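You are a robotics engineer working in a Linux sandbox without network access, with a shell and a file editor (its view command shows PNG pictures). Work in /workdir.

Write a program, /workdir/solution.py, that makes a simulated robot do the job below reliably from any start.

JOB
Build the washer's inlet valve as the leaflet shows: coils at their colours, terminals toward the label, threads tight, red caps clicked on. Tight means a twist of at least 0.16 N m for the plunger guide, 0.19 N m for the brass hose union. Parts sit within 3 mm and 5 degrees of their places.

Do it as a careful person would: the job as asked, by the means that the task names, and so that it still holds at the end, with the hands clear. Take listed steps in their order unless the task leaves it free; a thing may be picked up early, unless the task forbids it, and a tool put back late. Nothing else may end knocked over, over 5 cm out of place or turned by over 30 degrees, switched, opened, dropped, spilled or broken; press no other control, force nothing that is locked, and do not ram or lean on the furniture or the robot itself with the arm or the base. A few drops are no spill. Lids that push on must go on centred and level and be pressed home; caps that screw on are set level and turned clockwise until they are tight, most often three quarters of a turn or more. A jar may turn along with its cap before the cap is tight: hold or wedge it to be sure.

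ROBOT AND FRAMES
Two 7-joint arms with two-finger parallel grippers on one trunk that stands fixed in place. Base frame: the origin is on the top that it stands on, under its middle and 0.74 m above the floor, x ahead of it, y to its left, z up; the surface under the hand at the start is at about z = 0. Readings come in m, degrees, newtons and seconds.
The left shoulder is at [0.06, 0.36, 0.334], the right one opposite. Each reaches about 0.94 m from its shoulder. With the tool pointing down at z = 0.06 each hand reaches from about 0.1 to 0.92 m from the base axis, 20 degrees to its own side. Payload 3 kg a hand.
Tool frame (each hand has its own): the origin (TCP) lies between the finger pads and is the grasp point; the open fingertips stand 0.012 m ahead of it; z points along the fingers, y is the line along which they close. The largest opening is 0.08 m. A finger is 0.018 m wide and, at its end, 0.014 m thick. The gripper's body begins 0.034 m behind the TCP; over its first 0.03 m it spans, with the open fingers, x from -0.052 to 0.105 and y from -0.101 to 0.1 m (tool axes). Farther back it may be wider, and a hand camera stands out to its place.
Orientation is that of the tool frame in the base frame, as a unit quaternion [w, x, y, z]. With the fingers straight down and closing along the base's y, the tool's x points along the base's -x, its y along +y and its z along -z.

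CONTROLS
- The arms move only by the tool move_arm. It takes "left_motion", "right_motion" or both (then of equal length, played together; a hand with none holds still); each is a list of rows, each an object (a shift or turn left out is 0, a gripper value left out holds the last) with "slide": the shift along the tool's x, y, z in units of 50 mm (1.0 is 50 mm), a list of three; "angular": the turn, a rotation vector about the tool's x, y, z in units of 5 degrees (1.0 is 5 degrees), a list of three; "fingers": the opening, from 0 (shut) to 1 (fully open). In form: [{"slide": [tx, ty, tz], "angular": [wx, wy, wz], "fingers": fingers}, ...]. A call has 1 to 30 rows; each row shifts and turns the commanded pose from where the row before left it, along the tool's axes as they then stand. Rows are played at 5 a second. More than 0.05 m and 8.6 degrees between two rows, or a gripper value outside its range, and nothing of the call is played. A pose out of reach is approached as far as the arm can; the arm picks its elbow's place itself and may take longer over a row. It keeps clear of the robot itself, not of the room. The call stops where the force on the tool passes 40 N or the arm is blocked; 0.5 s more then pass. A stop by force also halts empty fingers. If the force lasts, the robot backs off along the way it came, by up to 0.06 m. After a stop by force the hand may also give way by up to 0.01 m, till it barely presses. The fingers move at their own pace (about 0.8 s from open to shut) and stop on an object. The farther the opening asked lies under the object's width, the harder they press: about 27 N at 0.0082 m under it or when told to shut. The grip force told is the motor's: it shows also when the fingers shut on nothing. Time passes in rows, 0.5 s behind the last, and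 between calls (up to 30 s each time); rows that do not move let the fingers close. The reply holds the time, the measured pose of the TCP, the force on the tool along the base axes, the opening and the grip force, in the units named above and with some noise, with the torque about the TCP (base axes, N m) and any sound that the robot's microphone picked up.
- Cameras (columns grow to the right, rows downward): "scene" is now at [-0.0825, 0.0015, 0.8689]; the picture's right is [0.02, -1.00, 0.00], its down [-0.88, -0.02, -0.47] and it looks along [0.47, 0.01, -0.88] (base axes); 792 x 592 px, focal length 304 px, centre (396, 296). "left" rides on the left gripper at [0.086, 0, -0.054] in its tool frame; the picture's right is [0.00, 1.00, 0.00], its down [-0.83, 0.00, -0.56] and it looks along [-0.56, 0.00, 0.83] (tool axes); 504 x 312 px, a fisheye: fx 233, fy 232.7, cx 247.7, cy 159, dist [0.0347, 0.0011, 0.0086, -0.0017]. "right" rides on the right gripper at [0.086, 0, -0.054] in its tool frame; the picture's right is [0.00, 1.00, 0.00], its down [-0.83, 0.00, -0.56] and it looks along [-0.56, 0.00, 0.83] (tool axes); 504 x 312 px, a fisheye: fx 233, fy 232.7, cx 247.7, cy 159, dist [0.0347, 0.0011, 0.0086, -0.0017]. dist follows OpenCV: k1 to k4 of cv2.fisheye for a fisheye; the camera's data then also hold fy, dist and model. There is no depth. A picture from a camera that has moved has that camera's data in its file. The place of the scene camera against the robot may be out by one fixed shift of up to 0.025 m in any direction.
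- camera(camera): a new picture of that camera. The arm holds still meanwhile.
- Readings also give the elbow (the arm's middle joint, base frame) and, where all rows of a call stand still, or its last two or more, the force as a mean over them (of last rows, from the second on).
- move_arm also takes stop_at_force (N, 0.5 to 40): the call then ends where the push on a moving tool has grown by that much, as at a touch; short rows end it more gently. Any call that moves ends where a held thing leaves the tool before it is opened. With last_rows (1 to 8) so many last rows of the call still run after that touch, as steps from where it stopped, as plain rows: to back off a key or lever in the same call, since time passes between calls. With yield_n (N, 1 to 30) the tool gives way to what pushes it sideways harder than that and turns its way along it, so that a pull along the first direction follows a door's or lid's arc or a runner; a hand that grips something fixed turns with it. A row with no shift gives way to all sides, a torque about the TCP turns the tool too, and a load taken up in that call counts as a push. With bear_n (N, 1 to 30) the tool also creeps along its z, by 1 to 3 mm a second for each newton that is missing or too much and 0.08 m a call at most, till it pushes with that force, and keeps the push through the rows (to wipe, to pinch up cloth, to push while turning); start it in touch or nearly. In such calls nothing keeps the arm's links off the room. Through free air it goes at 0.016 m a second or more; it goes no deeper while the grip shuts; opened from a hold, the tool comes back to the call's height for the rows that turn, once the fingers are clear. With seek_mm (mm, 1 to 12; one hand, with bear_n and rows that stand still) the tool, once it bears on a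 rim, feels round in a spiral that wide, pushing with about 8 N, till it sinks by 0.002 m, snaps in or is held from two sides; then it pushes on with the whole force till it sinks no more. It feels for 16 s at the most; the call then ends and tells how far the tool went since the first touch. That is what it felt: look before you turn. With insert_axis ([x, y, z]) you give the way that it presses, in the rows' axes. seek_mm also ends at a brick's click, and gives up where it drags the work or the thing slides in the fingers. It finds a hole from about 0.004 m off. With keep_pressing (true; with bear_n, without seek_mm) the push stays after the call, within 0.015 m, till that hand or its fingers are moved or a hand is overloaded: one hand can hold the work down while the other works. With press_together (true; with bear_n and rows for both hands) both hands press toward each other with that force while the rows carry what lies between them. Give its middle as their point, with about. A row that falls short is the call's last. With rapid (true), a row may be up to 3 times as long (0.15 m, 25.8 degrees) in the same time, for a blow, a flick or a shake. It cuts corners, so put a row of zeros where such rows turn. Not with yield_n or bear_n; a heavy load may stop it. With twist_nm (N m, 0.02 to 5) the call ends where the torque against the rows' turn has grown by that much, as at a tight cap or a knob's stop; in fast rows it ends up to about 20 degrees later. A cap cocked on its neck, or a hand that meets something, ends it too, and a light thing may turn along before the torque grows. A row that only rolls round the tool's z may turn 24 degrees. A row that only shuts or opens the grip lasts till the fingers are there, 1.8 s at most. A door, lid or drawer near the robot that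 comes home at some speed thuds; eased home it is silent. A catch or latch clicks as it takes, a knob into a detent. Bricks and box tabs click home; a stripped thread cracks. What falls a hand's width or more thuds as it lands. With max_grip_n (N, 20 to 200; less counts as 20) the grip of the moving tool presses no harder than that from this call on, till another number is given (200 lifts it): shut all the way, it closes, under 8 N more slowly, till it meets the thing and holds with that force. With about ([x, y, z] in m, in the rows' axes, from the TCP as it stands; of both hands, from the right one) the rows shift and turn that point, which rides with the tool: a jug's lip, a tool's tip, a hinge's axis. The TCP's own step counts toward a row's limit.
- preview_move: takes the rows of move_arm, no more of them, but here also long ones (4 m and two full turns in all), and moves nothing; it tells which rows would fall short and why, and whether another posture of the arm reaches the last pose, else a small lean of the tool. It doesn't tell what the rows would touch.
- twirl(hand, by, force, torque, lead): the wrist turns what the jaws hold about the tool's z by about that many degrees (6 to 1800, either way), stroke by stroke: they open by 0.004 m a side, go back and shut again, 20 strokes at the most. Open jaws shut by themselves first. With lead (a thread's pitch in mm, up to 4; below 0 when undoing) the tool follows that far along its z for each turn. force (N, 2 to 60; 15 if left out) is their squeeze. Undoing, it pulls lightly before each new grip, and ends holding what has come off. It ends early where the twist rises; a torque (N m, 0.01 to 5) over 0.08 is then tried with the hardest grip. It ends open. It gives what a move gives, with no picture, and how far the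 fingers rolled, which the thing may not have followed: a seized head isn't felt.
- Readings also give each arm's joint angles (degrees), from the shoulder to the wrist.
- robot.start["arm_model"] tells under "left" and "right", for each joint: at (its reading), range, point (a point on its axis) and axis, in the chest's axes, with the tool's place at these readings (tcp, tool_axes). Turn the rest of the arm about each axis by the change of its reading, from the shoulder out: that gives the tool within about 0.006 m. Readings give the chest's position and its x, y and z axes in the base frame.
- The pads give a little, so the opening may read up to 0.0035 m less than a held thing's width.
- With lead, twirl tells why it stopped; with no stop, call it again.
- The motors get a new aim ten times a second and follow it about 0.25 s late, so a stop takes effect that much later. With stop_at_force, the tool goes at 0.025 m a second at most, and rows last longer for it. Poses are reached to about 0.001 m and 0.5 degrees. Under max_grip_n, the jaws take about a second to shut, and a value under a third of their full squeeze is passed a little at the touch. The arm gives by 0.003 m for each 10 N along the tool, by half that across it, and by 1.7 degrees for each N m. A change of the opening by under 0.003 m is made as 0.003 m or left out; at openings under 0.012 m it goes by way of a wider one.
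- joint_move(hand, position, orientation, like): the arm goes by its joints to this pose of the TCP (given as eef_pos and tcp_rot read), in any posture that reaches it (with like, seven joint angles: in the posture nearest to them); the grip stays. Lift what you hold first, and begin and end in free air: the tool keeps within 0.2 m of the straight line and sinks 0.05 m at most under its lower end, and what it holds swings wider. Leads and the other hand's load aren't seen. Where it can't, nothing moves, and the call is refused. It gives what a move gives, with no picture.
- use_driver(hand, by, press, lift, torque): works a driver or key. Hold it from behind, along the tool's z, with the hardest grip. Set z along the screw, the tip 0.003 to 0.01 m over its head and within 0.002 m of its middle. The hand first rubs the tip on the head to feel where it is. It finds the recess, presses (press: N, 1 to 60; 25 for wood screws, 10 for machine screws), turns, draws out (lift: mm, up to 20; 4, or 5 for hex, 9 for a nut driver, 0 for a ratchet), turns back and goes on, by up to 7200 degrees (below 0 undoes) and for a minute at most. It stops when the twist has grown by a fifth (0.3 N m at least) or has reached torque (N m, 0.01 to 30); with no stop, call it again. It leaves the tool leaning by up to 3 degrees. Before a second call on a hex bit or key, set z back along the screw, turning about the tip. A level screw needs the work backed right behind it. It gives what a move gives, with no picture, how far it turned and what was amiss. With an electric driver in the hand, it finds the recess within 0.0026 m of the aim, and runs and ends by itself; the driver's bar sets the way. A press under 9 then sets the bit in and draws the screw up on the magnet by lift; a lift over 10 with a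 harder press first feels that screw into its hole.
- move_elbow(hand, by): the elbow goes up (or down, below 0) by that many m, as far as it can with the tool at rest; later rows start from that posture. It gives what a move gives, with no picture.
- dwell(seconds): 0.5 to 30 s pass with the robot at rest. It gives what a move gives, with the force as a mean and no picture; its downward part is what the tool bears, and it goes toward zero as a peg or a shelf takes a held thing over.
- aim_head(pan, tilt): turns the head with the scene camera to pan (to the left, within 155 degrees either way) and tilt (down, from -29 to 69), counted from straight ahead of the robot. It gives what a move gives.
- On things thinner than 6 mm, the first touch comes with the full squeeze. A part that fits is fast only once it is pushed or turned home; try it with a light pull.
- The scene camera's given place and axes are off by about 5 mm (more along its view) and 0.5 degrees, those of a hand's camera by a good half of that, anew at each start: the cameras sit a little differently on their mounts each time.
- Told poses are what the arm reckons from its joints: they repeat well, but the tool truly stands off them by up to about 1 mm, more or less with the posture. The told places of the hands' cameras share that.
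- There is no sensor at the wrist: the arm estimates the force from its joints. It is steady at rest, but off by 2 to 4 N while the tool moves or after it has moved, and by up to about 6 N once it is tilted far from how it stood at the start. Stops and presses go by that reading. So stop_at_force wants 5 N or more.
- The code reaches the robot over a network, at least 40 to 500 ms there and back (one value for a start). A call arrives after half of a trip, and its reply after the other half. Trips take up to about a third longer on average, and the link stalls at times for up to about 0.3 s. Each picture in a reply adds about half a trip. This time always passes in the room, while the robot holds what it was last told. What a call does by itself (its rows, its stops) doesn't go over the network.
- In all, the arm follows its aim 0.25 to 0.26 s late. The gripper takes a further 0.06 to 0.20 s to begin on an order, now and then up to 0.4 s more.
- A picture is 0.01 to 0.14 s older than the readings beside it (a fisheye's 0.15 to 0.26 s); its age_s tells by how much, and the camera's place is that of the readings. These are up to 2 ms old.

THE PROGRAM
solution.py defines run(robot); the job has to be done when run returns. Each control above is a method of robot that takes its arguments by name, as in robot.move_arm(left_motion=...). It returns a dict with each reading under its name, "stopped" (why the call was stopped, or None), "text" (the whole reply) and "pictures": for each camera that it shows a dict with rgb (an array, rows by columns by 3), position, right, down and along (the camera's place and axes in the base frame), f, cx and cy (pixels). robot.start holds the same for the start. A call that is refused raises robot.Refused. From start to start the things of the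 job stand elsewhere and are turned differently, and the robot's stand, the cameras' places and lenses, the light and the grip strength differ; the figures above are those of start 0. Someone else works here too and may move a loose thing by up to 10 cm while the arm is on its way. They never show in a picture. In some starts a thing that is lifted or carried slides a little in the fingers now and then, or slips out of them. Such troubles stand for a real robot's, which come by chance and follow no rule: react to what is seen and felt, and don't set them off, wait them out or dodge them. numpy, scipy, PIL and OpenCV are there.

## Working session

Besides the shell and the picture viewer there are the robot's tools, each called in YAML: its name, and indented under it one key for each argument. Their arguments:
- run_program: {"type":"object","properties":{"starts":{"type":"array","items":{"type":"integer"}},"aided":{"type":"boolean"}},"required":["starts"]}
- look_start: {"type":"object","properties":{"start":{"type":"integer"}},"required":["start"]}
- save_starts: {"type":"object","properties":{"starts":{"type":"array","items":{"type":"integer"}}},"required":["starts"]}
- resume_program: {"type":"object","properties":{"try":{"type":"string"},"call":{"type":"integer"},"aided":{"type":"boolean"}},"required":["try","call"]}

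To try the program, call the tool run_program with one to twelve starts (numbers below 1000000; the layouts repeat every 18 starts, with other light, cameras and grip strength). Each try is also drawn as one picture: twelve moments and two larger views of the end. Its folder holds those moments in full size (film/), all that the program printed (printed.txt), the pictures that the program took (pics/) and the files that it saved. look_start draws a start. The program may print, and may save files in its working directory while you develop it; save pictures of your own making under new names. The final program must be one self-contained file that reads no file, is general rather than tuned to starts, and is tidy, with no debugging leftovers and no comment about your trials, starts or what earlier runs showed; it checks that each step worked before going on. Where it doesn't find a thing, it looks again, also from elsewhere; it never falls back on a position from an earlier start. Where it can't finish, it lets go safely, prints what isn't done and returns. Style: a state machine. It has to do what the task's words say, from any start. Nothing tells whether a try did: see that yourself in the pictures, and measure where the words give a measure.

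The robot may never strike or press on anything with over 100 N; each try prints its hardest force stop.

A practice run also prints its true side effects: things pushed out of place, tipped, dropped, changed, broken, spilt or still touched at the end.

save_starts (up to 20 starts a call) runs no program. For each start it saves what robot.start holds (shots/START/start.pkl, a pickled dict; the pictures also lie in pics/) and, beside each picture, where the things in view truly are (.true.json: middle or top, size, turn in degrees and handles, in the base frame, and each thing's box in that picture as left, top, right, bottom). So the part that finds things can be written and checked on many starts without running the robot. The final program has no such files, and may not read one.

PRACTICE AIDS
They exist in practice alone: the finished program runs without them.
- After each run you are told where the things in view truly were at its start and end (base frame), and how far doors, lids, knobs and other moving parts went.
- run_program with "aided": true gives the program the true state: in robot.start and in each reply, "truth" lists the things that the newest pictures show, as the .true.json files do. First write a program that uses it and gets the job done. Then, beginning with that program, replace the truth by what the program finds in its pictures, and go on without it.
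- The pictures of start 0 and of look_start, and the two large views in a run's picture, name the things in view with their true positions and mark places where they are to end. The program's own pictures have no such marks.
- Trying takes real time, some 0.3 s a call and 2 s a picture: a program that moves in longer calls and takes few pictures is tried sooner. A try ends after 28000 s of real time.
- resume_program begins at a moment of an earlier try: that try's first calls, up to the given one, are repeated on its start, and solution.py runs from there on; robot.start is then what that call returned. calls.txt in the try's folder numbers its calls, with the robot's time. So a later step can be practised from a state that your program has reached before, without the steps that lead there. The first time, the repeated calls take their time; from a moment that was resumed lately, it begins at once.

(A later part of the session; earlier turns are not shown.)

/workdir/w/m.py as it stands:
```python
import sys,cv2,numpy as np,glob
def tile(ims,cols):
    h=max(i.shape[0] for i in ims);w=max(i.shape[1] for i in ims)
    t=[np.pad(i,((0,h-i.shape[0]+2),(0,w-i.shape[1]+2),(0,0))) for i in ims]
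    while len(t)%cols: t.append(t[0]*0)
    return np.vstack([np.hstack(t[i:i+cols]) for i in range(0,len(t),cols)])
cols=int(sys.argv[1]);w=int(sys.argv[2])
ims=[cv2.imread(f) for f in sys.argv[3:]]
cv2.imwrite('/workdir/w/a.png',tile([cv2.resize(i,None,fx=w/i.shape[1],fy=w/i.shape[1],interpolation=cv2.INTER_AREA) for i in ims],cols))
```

View /workdir/w/a.png

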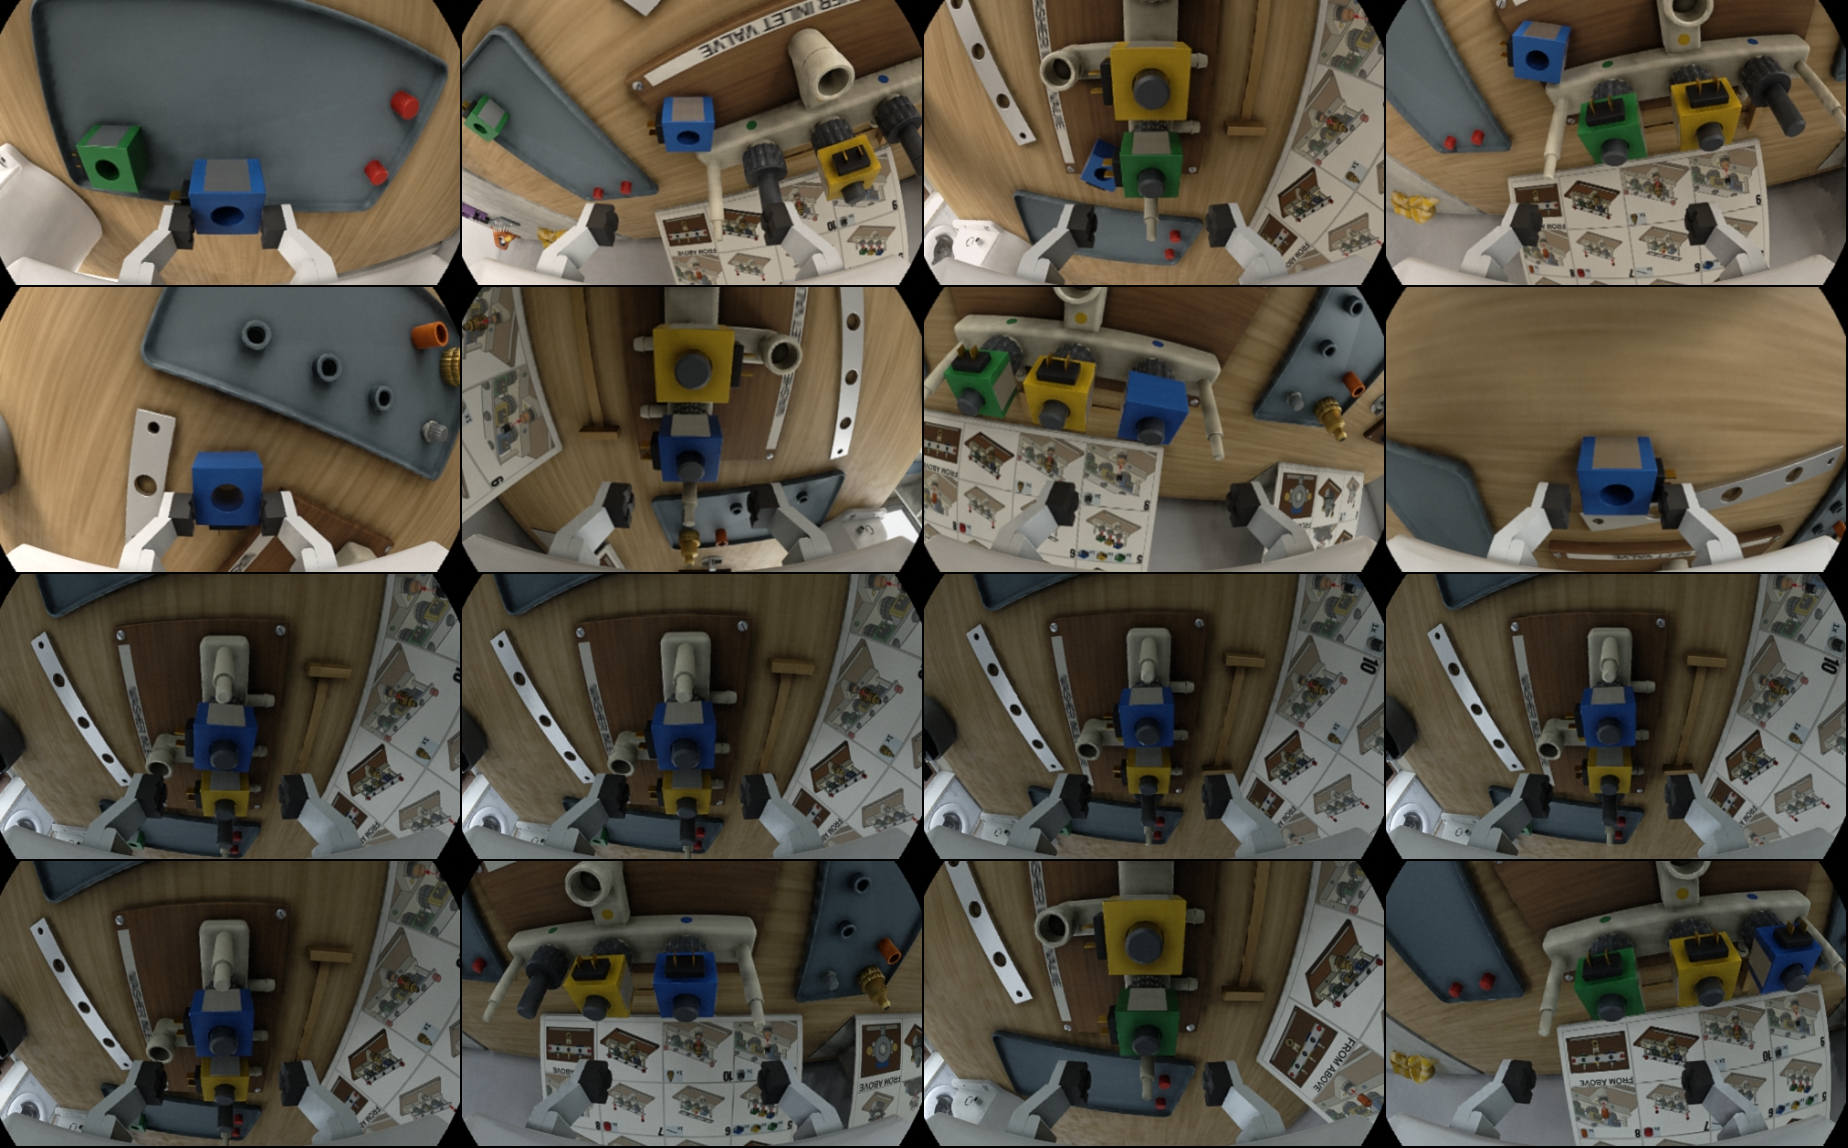

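run_program:
  starts: [95,96,97,98,99,100]

```text
start 95: the program ran to its end; ended at 1758 s after 888 calls; force stops 0; side effects: none; picture: runs/061_start95/film.png
truly, at the start (base frame, m): rubber diaphragm middle [0.199, 0.24, 0.011], turned 96.0 degrees; steel plunger middle [0.225, 0.176, 0.021], turned 96.0 degrees; blue coil middle [0.3, -0.275, 0.017], turned -77.0 degrees; rubber diaphragm middle [0.245, 0.244, 0.011], turned 96.0 degrees; steel plunger middle [0.275, 0.181, 0.021], turned 96.0 degrees; yellow coil middle [0.376, -0.267, 0.017], turned -91.0 degrees; rubber diaphragm middle [0.291, 0.249, 0.011], turned 96.0 degrees; steel plunger middle [0.325, 0.186, 0.021], turned 96.0 degrees; green coil middle [0.225, -0.281, 0.017], turned -81.0 degrees; clamp bar middle [0.471, 0.002, 0.017], turned -98.0 degrees; flow limiter middle [0.343, 0.254, 0.017], turned 96.0 degrees; mesh strainer middle [0.395, 0.192, 0.015], turned 96.0 degrees; plunger guide middle [0.216, -0.216, 0.033], turned 95.0 degrees; plunger guide middle [0.281, -0.21, 0.033], turned 95.0 degrees; plunger guide middle [0.347, -0.205, 0.033], turned 95.0 degrees; push cap middle [0.415, -0.199, 0.012], turned 95.0 degrees
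truly, at the end (base frame, m): blue coil middle [0.358, 0.058, 0.076], turned -90.0 degrees; yellow coil middle [0.358, 0.0, 0.076], turned -90.0 degrees; green coil middle [0.359, -0.057, 0.076], turned -90.0 degrees; clamp bar middle [0.365, 0.0, 0.092], turned -90.0 degrees; flow limiter middle [0.303, 0.001, 0.049], turned 80.0 degrees; mesh strainer middle [0.304, 0.001, 0.066], turned 155.0 degrees; plunger guide middle [0.365, -0.058, 0.071], turned 53.0 degrees; plunger guide middle [0.365, 0.0, 0.071], turned 98.0 degrees; plunger guide middle [0.365, 0.058, 0.071], turned 97.0 degrees; push cap middle [0.365, 0.102, 0.102], turned 94.0 degrees; push cap middle [0.365, -0.102, 0.102], turned 96.0 degrees; brass hose union middle [0.303, 0.0, 0.069], turned 102.0 degrees; thumb nut middle [0.323, 0.612, 0.088], turned -90.0 degrees; pump housing middle [0.311, 0.56, 0.091], turned -90.0 degrees; thumb nut middle [0.323, 0.508, 0.088], turned -90.0 degrees; red scrap tray middle [0.333, 0.73, 0.015], turned -90.0 degrees
GRASP: the part slipped out of the fingers
The inlet valve is built.

start 96: the program ran to its end; ended at 2405 s after 1035 calls; force stops 0; side effects: none; picture: runs/061_start96/film.png
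truly, at the start (base frame, m): rubber diaphragm middle [0.249, 0.27, 0.011], turned 93.0 degrees; steel plunger middle [0.272, 0.205, 0.021], turned 93.0 degrees; blue coil middle [0.362, -0.297, 0.017], turned -70.0 degrees; rubber diaphragm middle [0.295, 0.272, 0.011], turned 93.0 degrees; steel plunger middle [0.322, 0.207, 0.021], turned 93.0 degrees; yellow coil middle [0.436, -0.28, 0.017], turned -84.0 degrees; rubber diaphragm middle [0.341, 0.274, 0.011], turned 93.0 degrees; steel plunger middle [0.372, 0.21, 0.021], turned 93.0 degrees; green coil middle [0.287, -0.312, 0.017], turned -74.0 degrees; clamp bar middle [0.465, 0.013, 0.017], turned -93.0 degrees; flow limiter middle [0.394, 0.277, 0.017], turned 93.0 degrees; mesh strainer middle [0.442, 0.213, 0.015], turned 93.0 degrees; plunger guide middle [0.27, -0.249, 0.033], turned 102.0 degrees; plunger guide middle [0.335, -0.235, 0.033], turned 102.0 degrees; plunger guide middle [0.399, -0.222, 0.033], turned 102.0 degrees; push cap middle [0.466, -0.208, 0.012], turned 102.0 degrees
truly, at the end (base frame, m): blue coil middle [0.358, 0.059, 0.076], turned -90.0 degrees; yellow coil middle [0.358, 0.0, 0.076], turned -90.0 degrees; green coil middle [0.359, -0.058, 0.076], turned -90.0 degrees; clamp bar middle [0.365, 0.0, 0.092], turned -90.0 degrees; plunger guide middle [0.365, -0.058, 0.071], turned 86.0 degrees; plunger guide middle [0.365, 0.0, 0.071], turned 102.0 degrees; plunger guide middle [0.365, 0.058, 0.071], turned 88.0 degrees; push cap middle [0.365, 0.102, 0.102], turned 102.0 degrees; push cap middle [0.365, -0.102, 0.102], turned 102.0 degrees; brass hose union middle [0.303, 0.0, 0.069], turned 93.0 degrees; thumb nut middle [0.323, 0.612, 0.088], turned -90.0 degrees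; pump housing middle [0.311, 0.56, 0.091], turned -90.0 degrees; thumb nut middle [0.323, 0.508, 0.088], turned -90.0 degrees; red scrap tray middle [0.333, 0.73, 0.015], turned -90.0 degrees; drain pump leaflet middle [0.612, 0.56, 0.133], turned -90.0 degrees; new impeller middle [0.313, 0.42, 0.012], turned -70.0 degrees
INSERT: the part slipped out of the fingers
INSERT: the part slipped out of the fingers
INSERT: the plunger does not go in
INSERT: the plunger does not go in
LOCATE: the plunger guide is no longer where it was
The inlet valve is built.

start 97: the program ran to its end; ended at 1622 s after 813 calls; force stops 0; side effects: none; picture: runs/061_start97/film.png
truly, at the start (base frame, m): rubber diaphragm middle [0.179, 0.256, 0.011], turned 90.0 degrees; steel plunger middle [0.2, 0.19, 0.021], turned 90.0 degrees; blue coil middle [0.347, -0.285, 0.017], turned -64.0 degrees; rubber diaphragm middle [0.225, 0.256, 0.011], turned 90.0 degrees; steel plunger middle [0.25, 0.19, 0.021], turned 90.0 degrees; yellow coil middle [0.418, -0.26, 0.017], turned -78.0 degrees; rubber diaphragm middle [0.271, 0.256, 0.011], turned 90.0 degrees; steel plunger middle [0.3, 0.19, 0.021], turned 90.0 degrees; green coil middle [0.274, -0.308, 0.017], turned -68.0 degrees; clamp bar middle [0.472, 0.052, 0.017], turned -82.0 degrees; flow limiter middle [0.324, 0.257, 0.017], turned 90.0 degrees; mesh strainer middle [0.37, 0.191, 0.015], turned 90.0 degrees; plunger guide middle [0.25, -0.247, 0.033], turned 108.0 degrees; plunger guide middle [0.313, -0.227, 0.033], turned 108.0 degrees; plunger guide middle [0.376, -0.206, 0.033], turned 108.0 degrees; push cap middle [0.441, -0.185, 0.012], turned 108.0 degrees
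truly, at the end (base frame, m): blue coil middle [0.359, 0.059, 0.076], turned -90.0 degrees; yellow coil middle [0.359, 0.0, 0.076], turned -90.0 degrees; green coil middle [0.358, -0.058, 0.076], turned -91.0 degrees; clamp bar middle [0.366, 0.0, 0.092], turned -90.0 degrees; flow limiter middle [0.303, 0.0, 0.049], turned 75.0 degrees; mesh strainer middle [0.303, 0.0, 0.066], turned 45.0 degrees; plunger guide middle [0.365, -0.058, 0.071], turned 62.0 degrees; plunger guide middle [0.365, 0.0, 0.071], turned 108.0 degrees; plunger guide middle [0.365, 0.058, 0.071], turned 110.0 degrees; push cap middle [0.365, -0.102, 0.102], turned 106.0 degrees; push cap middle [0.365, 0.102, 0.102], turned 107.0 degrees; brass hose union middle [0.303, 0.0, 0.069], turned 91.0 degrees; thumb nut middle [0.323, 0.612, 0.088], turned -90.0 degrees; pump housing middle [0.311, 0.56, 0.091], turned -90.0 degrees; thumb nut middle [0.323, 0.508, 0.088], turned -90.0 degrees; red scrap tray middle [0.333, 0.73, 0.015], turned -90.0 degrees
The inlet valve is built.

start 98: the program ran to its end; ended at 1744 s after 881 calls; force stops 0; side effects: none; picture: runs/061_start98/film.png
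truly, at the start (base frame, m): rubber diaphragm middle [0.226, 0.308, 0.011], turned 86.0 degrees; blue coil middle [0.242, -0.26, 0.017], turned -87.0 degrees; rubber diaphragm middle [0.271, 0.305, 0.011], turned 86.0 degrees; yellow coil middle [0.318, -0.265, 0.017], turned -101.0 degrees; rubber diaphragm middle [0.317, 0.301, 0.011], turned 86.0 degrees; steel plunger middle [0.341, 0.234, 0.021], turned 86.0 degrees; green coil middle [0.166, -0.252, 0.017], turned -91.0 degrees; clamp bar middle [0.466, 0.015, 0.017], turned -96.0 degrees; flow limiter middle [0.37, 0.298, 0.017], turned 86.0 degrees; mesh strainer middle [0.41, 0.229, 0.015], turned 86.0 degrees; plunger guide middle [0.168, -0.187, 0.033], turned 85.0 degrees; plunger guide middle [0.234, -0.193, 0.033], turned 85.0 degrees; plunger guide middle [0.3, -0.199, 0.033], turned 85.0 degrees; push cap middle [0.367, -0.205, 0.012], turned 85.0 degrees; push cap middle [0.37, -0.265, 0.012], turned 85.0 degrees; brass hose union middle [0.422, 0.294, 0.032], turned 86.0 degrees
truly, at the end (base frame, m): blue coil middle [0.358, 0.058, 0.076], turned -89.0 degrees; yellow coil middle [0.358, 0.001, 0.076], turned -91.0 degrees; green coil middle [0.358, -0.058, 0.076], turned -91.0 degrees; clamp bar middle [0.365, -0.001, 0.092], turned -90.0 degrees; plunger guide middle [0.365, -0.058, 0.071], turned 93.0 degrees; plunger guide middle [0.365, 0.0, 0.071], turned 85.0 degrees; plunger guide middle [0.365, 0.058, 0.071], turned 99.0 degrees; push cap middle [0.365, -0.102, 0.102], turned 85.0 degrees; push cap middle [0.365, 0.102, 0.102], turned 85.0 degrees; brass hose union middle [0.303, 0.0, 0.069], turned 93.0 degrees; thumb nut middle [0.323, 0.612, 0.088], turned -90.0 degrees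; pump housing middle [0.311, 0.56, 0.091], turned -90.0 degrees; thumb nut middle [0.323, 0.508, 0.088], turned -90.0 degrees; red scrap tray middle [0.333, 0.73, 0.015], turned -90.0 degrees; drain pump leaflet middle [0.611, 0.56, 0.133], turned -90.0 degrees; new impeller middle [0.313, 0.42, 0.012], turned -70.0 degrees
The inlet valve is built.

start 99: the program ran to its end; ended at 2141 s after 912 calls; force stops 0; side effects: none; picture: runs/061_start99/film.png
truly, at the start (base frame, m): rubber diaphragm middle [0.155, 0.25, 0.011], turned 94.0 degrees; blue coil middle [0.276, -0.274, 0.017], turned -75.0 degrees; rubber diaphragm middle [0.201, 0.253, 0.011], turned 94.0 degrees; steel plunger middle [0.229, 0.189, 0.021], turned 94.0 degrees; yellow coil middle [0.351, -0.262, 0.017], turned -89.0 degrees; rubber diaphragm middle [0.247, 0.256, 0.011], turned 94.0 degrees; steel plunger middle [0.279, 0.192, 0.021], turned 94.0 degrees; green coil middle [0.201, -0.283, 0.017], turned -79.0 degrees; clamp bar middle [0.461, 0.037, 0.017], turned -87.0 degrees; flow limiter middle [0.299, 0.26, 0.017], turned 94.0 degrees; mesh strainer middle [0.349, 0.197, 0.015], turned 94.0 degrees; plunger guide middle [0.189, -0.218, 0.033], turned 97.0 degrees; plunger guide middle [0.254, -0.21, 0.033], turned 97.0 degrees; plunger guide middle [0.32, -0.202, 0.033], turned 97.0 degrees; push cap middle [0.387, -0.193, 0.012], turned 97.0 degrees; push cap middle [0.403, -0.252, 0.012], turned 97.0 degrees
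truly, at the end (base frame, m): blue coil middle [0.358, 0.059, 0.076], turned -90.0 degrees; yellow coil middle [0.359, 0.0, 0.076], turned -90.0 degrees; green coil middle [0.358, -0.058, 0.076], turned -90.0 degrees; clamp bar middle [0.364, 0.001, 0.092], turned -90.0 degrees; mesh strainer middle [0.302, 0.0, 0.066], turned 35.0 degrees; plunger guide middle [0.365, -0.058, 0.071], turned 97.0 degrees; plunger guide middle [0.365, 0.0, 0.071], turned 98.0 degrees; plunger guide middle [0.365, 0.058, 0.071], turned 97.0 degrees; push cap middle [0.365, -0.102, 0.102], turned 113.0 degrees; push cap middle [0.365, 0.102, 0.102], turned 96.0 degrees; brass hose union middle [0.303, 0.0, 0.069], turned 82.0 degrees; pump housing middle [0.311, 0.56, 0.091], turned -90.0 degrees; thumb nut middle [0.323, 0.508, 0.088], turned -90.0 degrees; drain pump leaflet middle [0.611, 0.56, 0.133], turned -90.0 degrees; new impeller middle [0.313, 0.42, 0.012], turned -70.0 degrees
INSERT: the part slipped out of the fingers
LOCATE: the blue coil is no longer where it was
The inlet valve is built.

start 100: the program ran to its end; ended at 1819 s after 861 calls; force stops 0; side effects: none; picture: runs/061_start100/film.png
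truly, at the start (base frame, m): rubber diaphragm middle [0.28, 0.349, 0.011], turned 91.0 degrees; steel plunger middle [0.301, 0.284, 0.021], turned 91.0 degrees; blue coil middle [0.276, -0.196, 0.017], turned -94.0 degrees; rubber diaphragm middle [0.326, 0.35, 0.011], turned 91.0 degrees; steel plunger middle [0.351, 0.284, 0.021], turned 91.0 degrees; yellow coil middle [0.35, -0.21, 0.017], turned -108.0 degrees; rubber diaphragm middle [0.372, 0.351, 0.011], turned 91.0 degrees; steel plunger middle [0.401, 0.285, 0.021], turned 91.0 degrees; green coil middle [0.201, -0.179, 0.017], turned -98.0 degrees; clamp bar middle [0.471, 0.073, 0.017], turned -99.0 degrees; flow limiter middle [0.425, 0.351, 0.017], turned 91.0 degrees; mesh strainer middle [0.471, 0.286, 0.015], turned 91.0 degrees; plunger guide middle [0.212, -0.115, 0.033], turned 78.0 degrees; plunger guide middle [0.276, -0.128, 0.033], turned 78.0 degrees; plunger guide middle [0.341, -0.142, 0.033], turned 78.0 degrees; push cap middle [0.407, -0.156, 0.012], turned 78.0 degrees
truly, at the end (base frame, m): blue coil middle [0.358, 0.159, 0.076], turned -91.0 degrees; yellow coil middle [0.358, 0.1, 0.076], turned -90.0 degrees; green coil middle [0.358, 0.042, 0.076], turned -90.0 degrees; clamp bar middle [0.364, 0.1, 0.092], turned -90.0 degrees; plunger guide middle [0.365, 0.042, 0.071], turned 78.0 degrees; plunger guide middle [0.365, 0.1, 0.071], turned 79.0 degrees; plunger guide middle [0.365, 0.158, 0.071], turned 75.0 degrees; push cap middle [0.365, 0.202, 0.102], turned 77.0 degrees; push cap middle [0.365, -0.002, 0.102], turned 78.0 degrees; brass hose union middle [0.303, 0.1, 0.069], turned 82.0 degrees; thumb nut middle [0.323, 0.608, 0.088], turned -90.0 degrees; pump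 housing middle [0.311, 0.66, 0.091], turned -90.0 degrees; drain pump leaflet middle [0.612, 0.66, 0.133], turned -90.0 degrees; yellow tea towel middle [0.604, -0.75, 0.028], its own corners [[0.588, -0.779, 0.001], [0.546, -0.833, 0.008], [0.63, -0.811, 0.001], [0.623, -0.581, 0.001]], 21% lying open; grey seal tray middle [0.375, 0.321, 0.007], turned -89.0 degrees
GRASP: the part slipped out of the fingers
The inlet valve is built.
```

```bash
cd /workdir; L=""; for d in runs/060_start* runs/061_start9* runs/061_start100; do f=$(ls $d/pics | grep -E "(left|right).png" | sort -n | tail -1); L="$L $d/pics/$f"; done; python3 w/m.py 4 460 $L; cp w/a.png w/b.png; ls runs/061_start96/pics | grep png | sort -n | awk -F_ '$1>100 && $1<520' | tr '\n' ' '; for d in runs/060_start* runs/061_start*; do cmp $d/solution.py solution.py; done
```

```text
104_right.png 113_right.png 118_right.png 122_right.png 126_right.png 129_right.png 133_right.png 145_left.png 148_left.png 151_left.png 155_left.png 158_left.png 163_left.png 168_left.png 171_left.png 174_left.png 182_left.png 194_right.png 199_right.png 202_right.png 205_right.png 213_right.png 218_right.png 222_right.png 225_right.png 229_right.png 236_right.png 241_right.png 246_right.png 249_right.png 259_right.png 263_right.png 266_right.png 270_right.png 273_right.png 276_right.png 280_right.png 283_right.png 286_right.png 291_right.png 295_right.png 298_right.png 302_right.png 309_right.png 314_right.png 319_right.png 322_right.png 325_right.png 332_right.png 338_right.png 342_right.png 345_right.png 348_right.png 352_right.png 357_right.png 365_right.png 368_right.png 372_right.png 375_right.png 378_right.png 381_right.png 385_right.png 388_right.png 391_right.png 396_right.png 400_right.png 403_right.png 406_right.png 411_right.png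 419_right.png 427_right.png 430_right.png 433_right.png 437_right.png 440_right.png 443_right.png 446_right.png 449_right.png 452_right.png 457_right.png 462_right.png 465_right.png 468_right.png 475_right.png 480_right.png 487_right.png 490_right.png 493_right.png 496_right.png 500_right.png 503_right.png 506_right.png 510_right.png 513_right.png 516_right.png 519_right.png 
```

View /workdir/w/b.png

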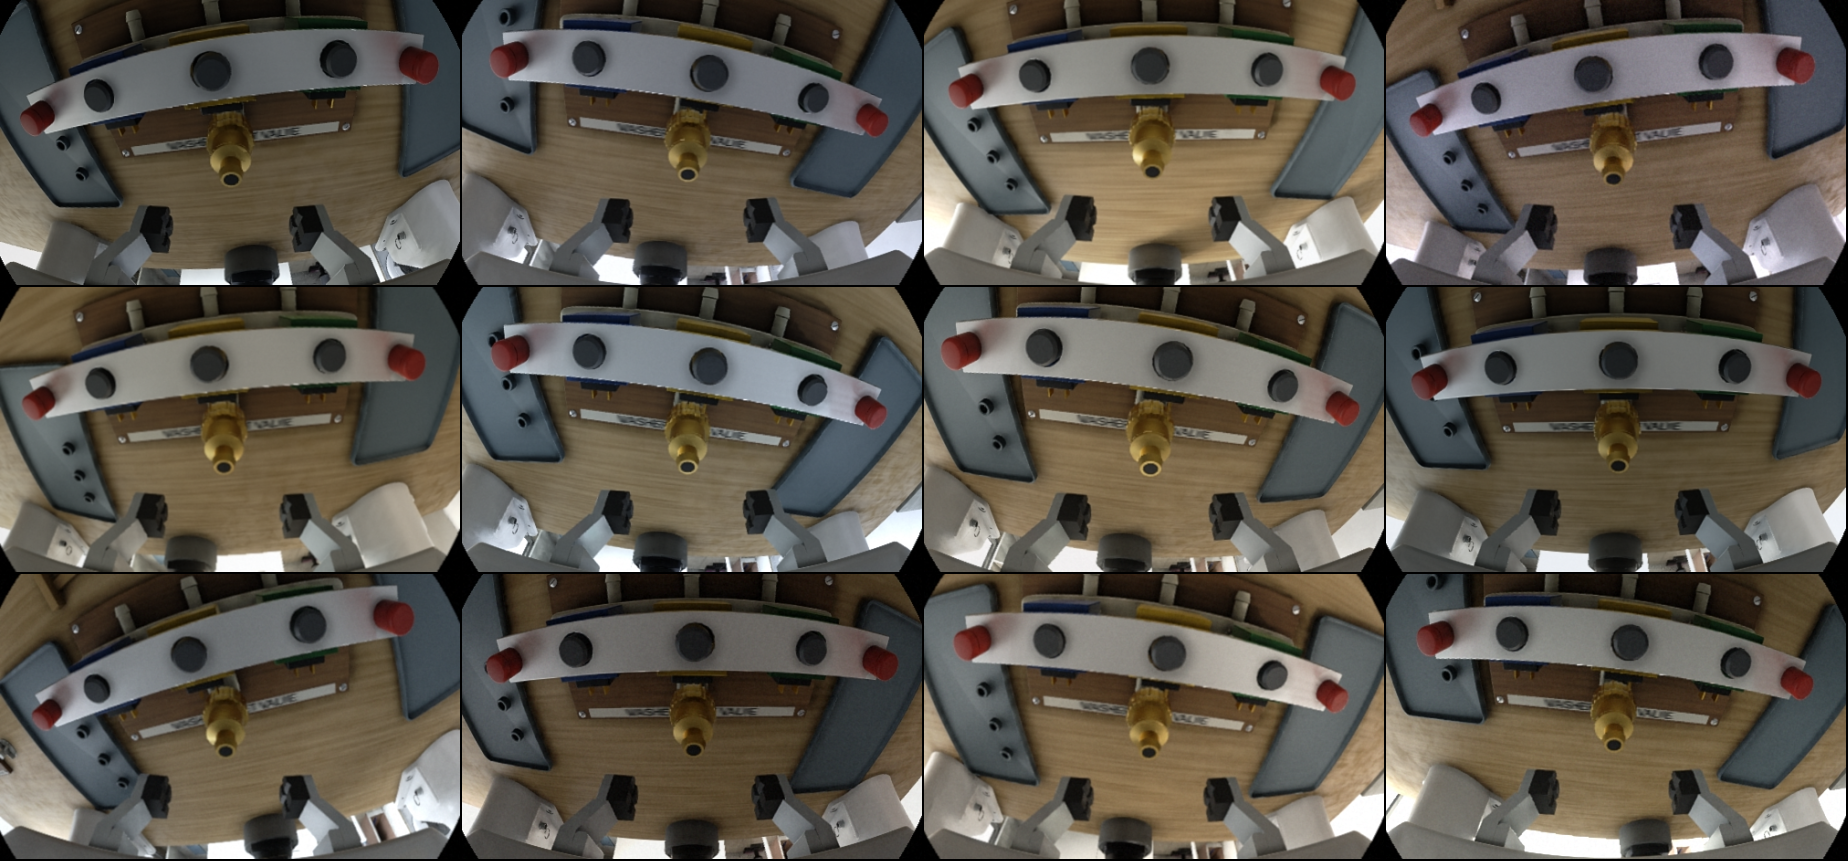

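```bash
cd /workdir; P=runs/061_start96/pics; ls $P | grep png | sort -n | awk -F_ '$1>=519 && $1<720' | tr '\n' ' '; F=$(ls $P | grep png | sort -n | awk -F_ '$1>=325 && $1<640' | awk 'NR%4==1' | head -24 | sed "s#^#$P/#"); echo $F | tr ' ' '\n' | xargs -n1 basename | tr '\n' ' '; python3 w/m.py 5 380 $F
```

```text
519_right.png 522_right.png 528_right.png 532_right.png 535_right.png 538_right.png 546_right.png 612_right.png 617_right.png 621_right.png 625_right.png 628_right.png 636_right.png 701_right.png 712_left.png 716_left.png 719_left.png 325_right.png 345_right.png 365_right.png 378_right.png 391_right.png 406_right.png 430_right.png 443_right.png 457_right.png 475_right.png 493_right.png 506_right.png 519_right.png 535_right.png 617_right.png 636_right.png 
```

View /workdir/w/a.png

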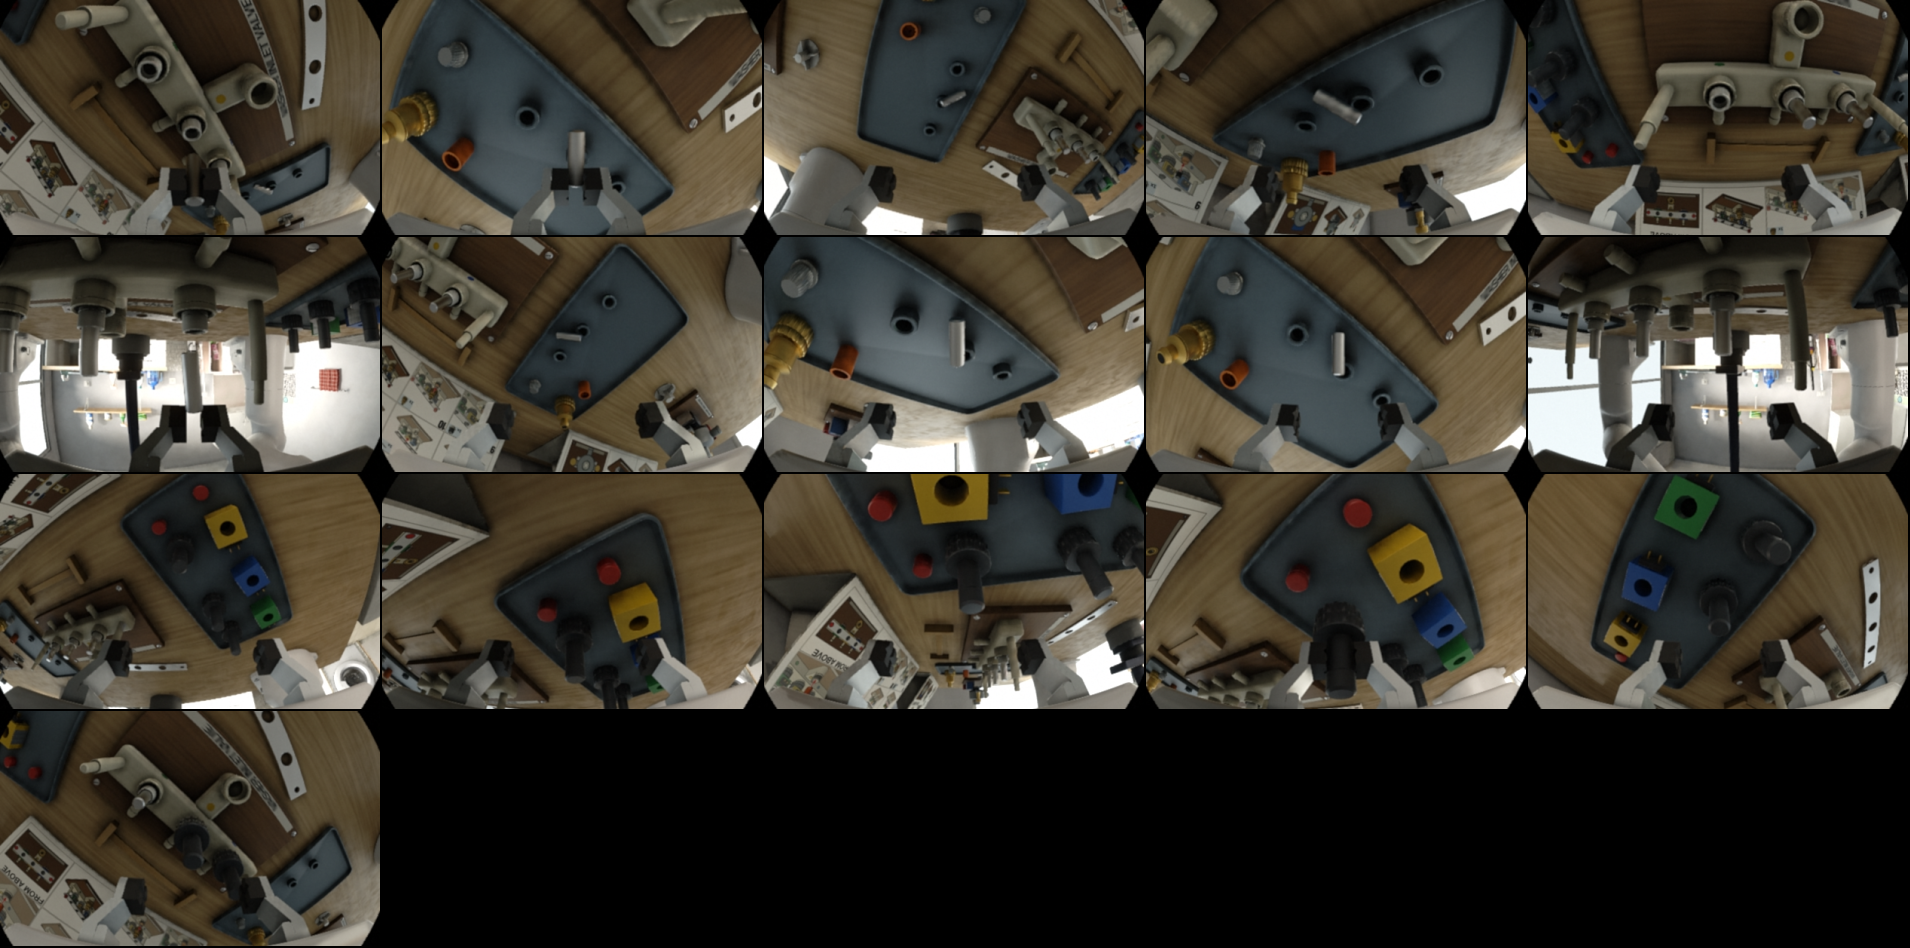

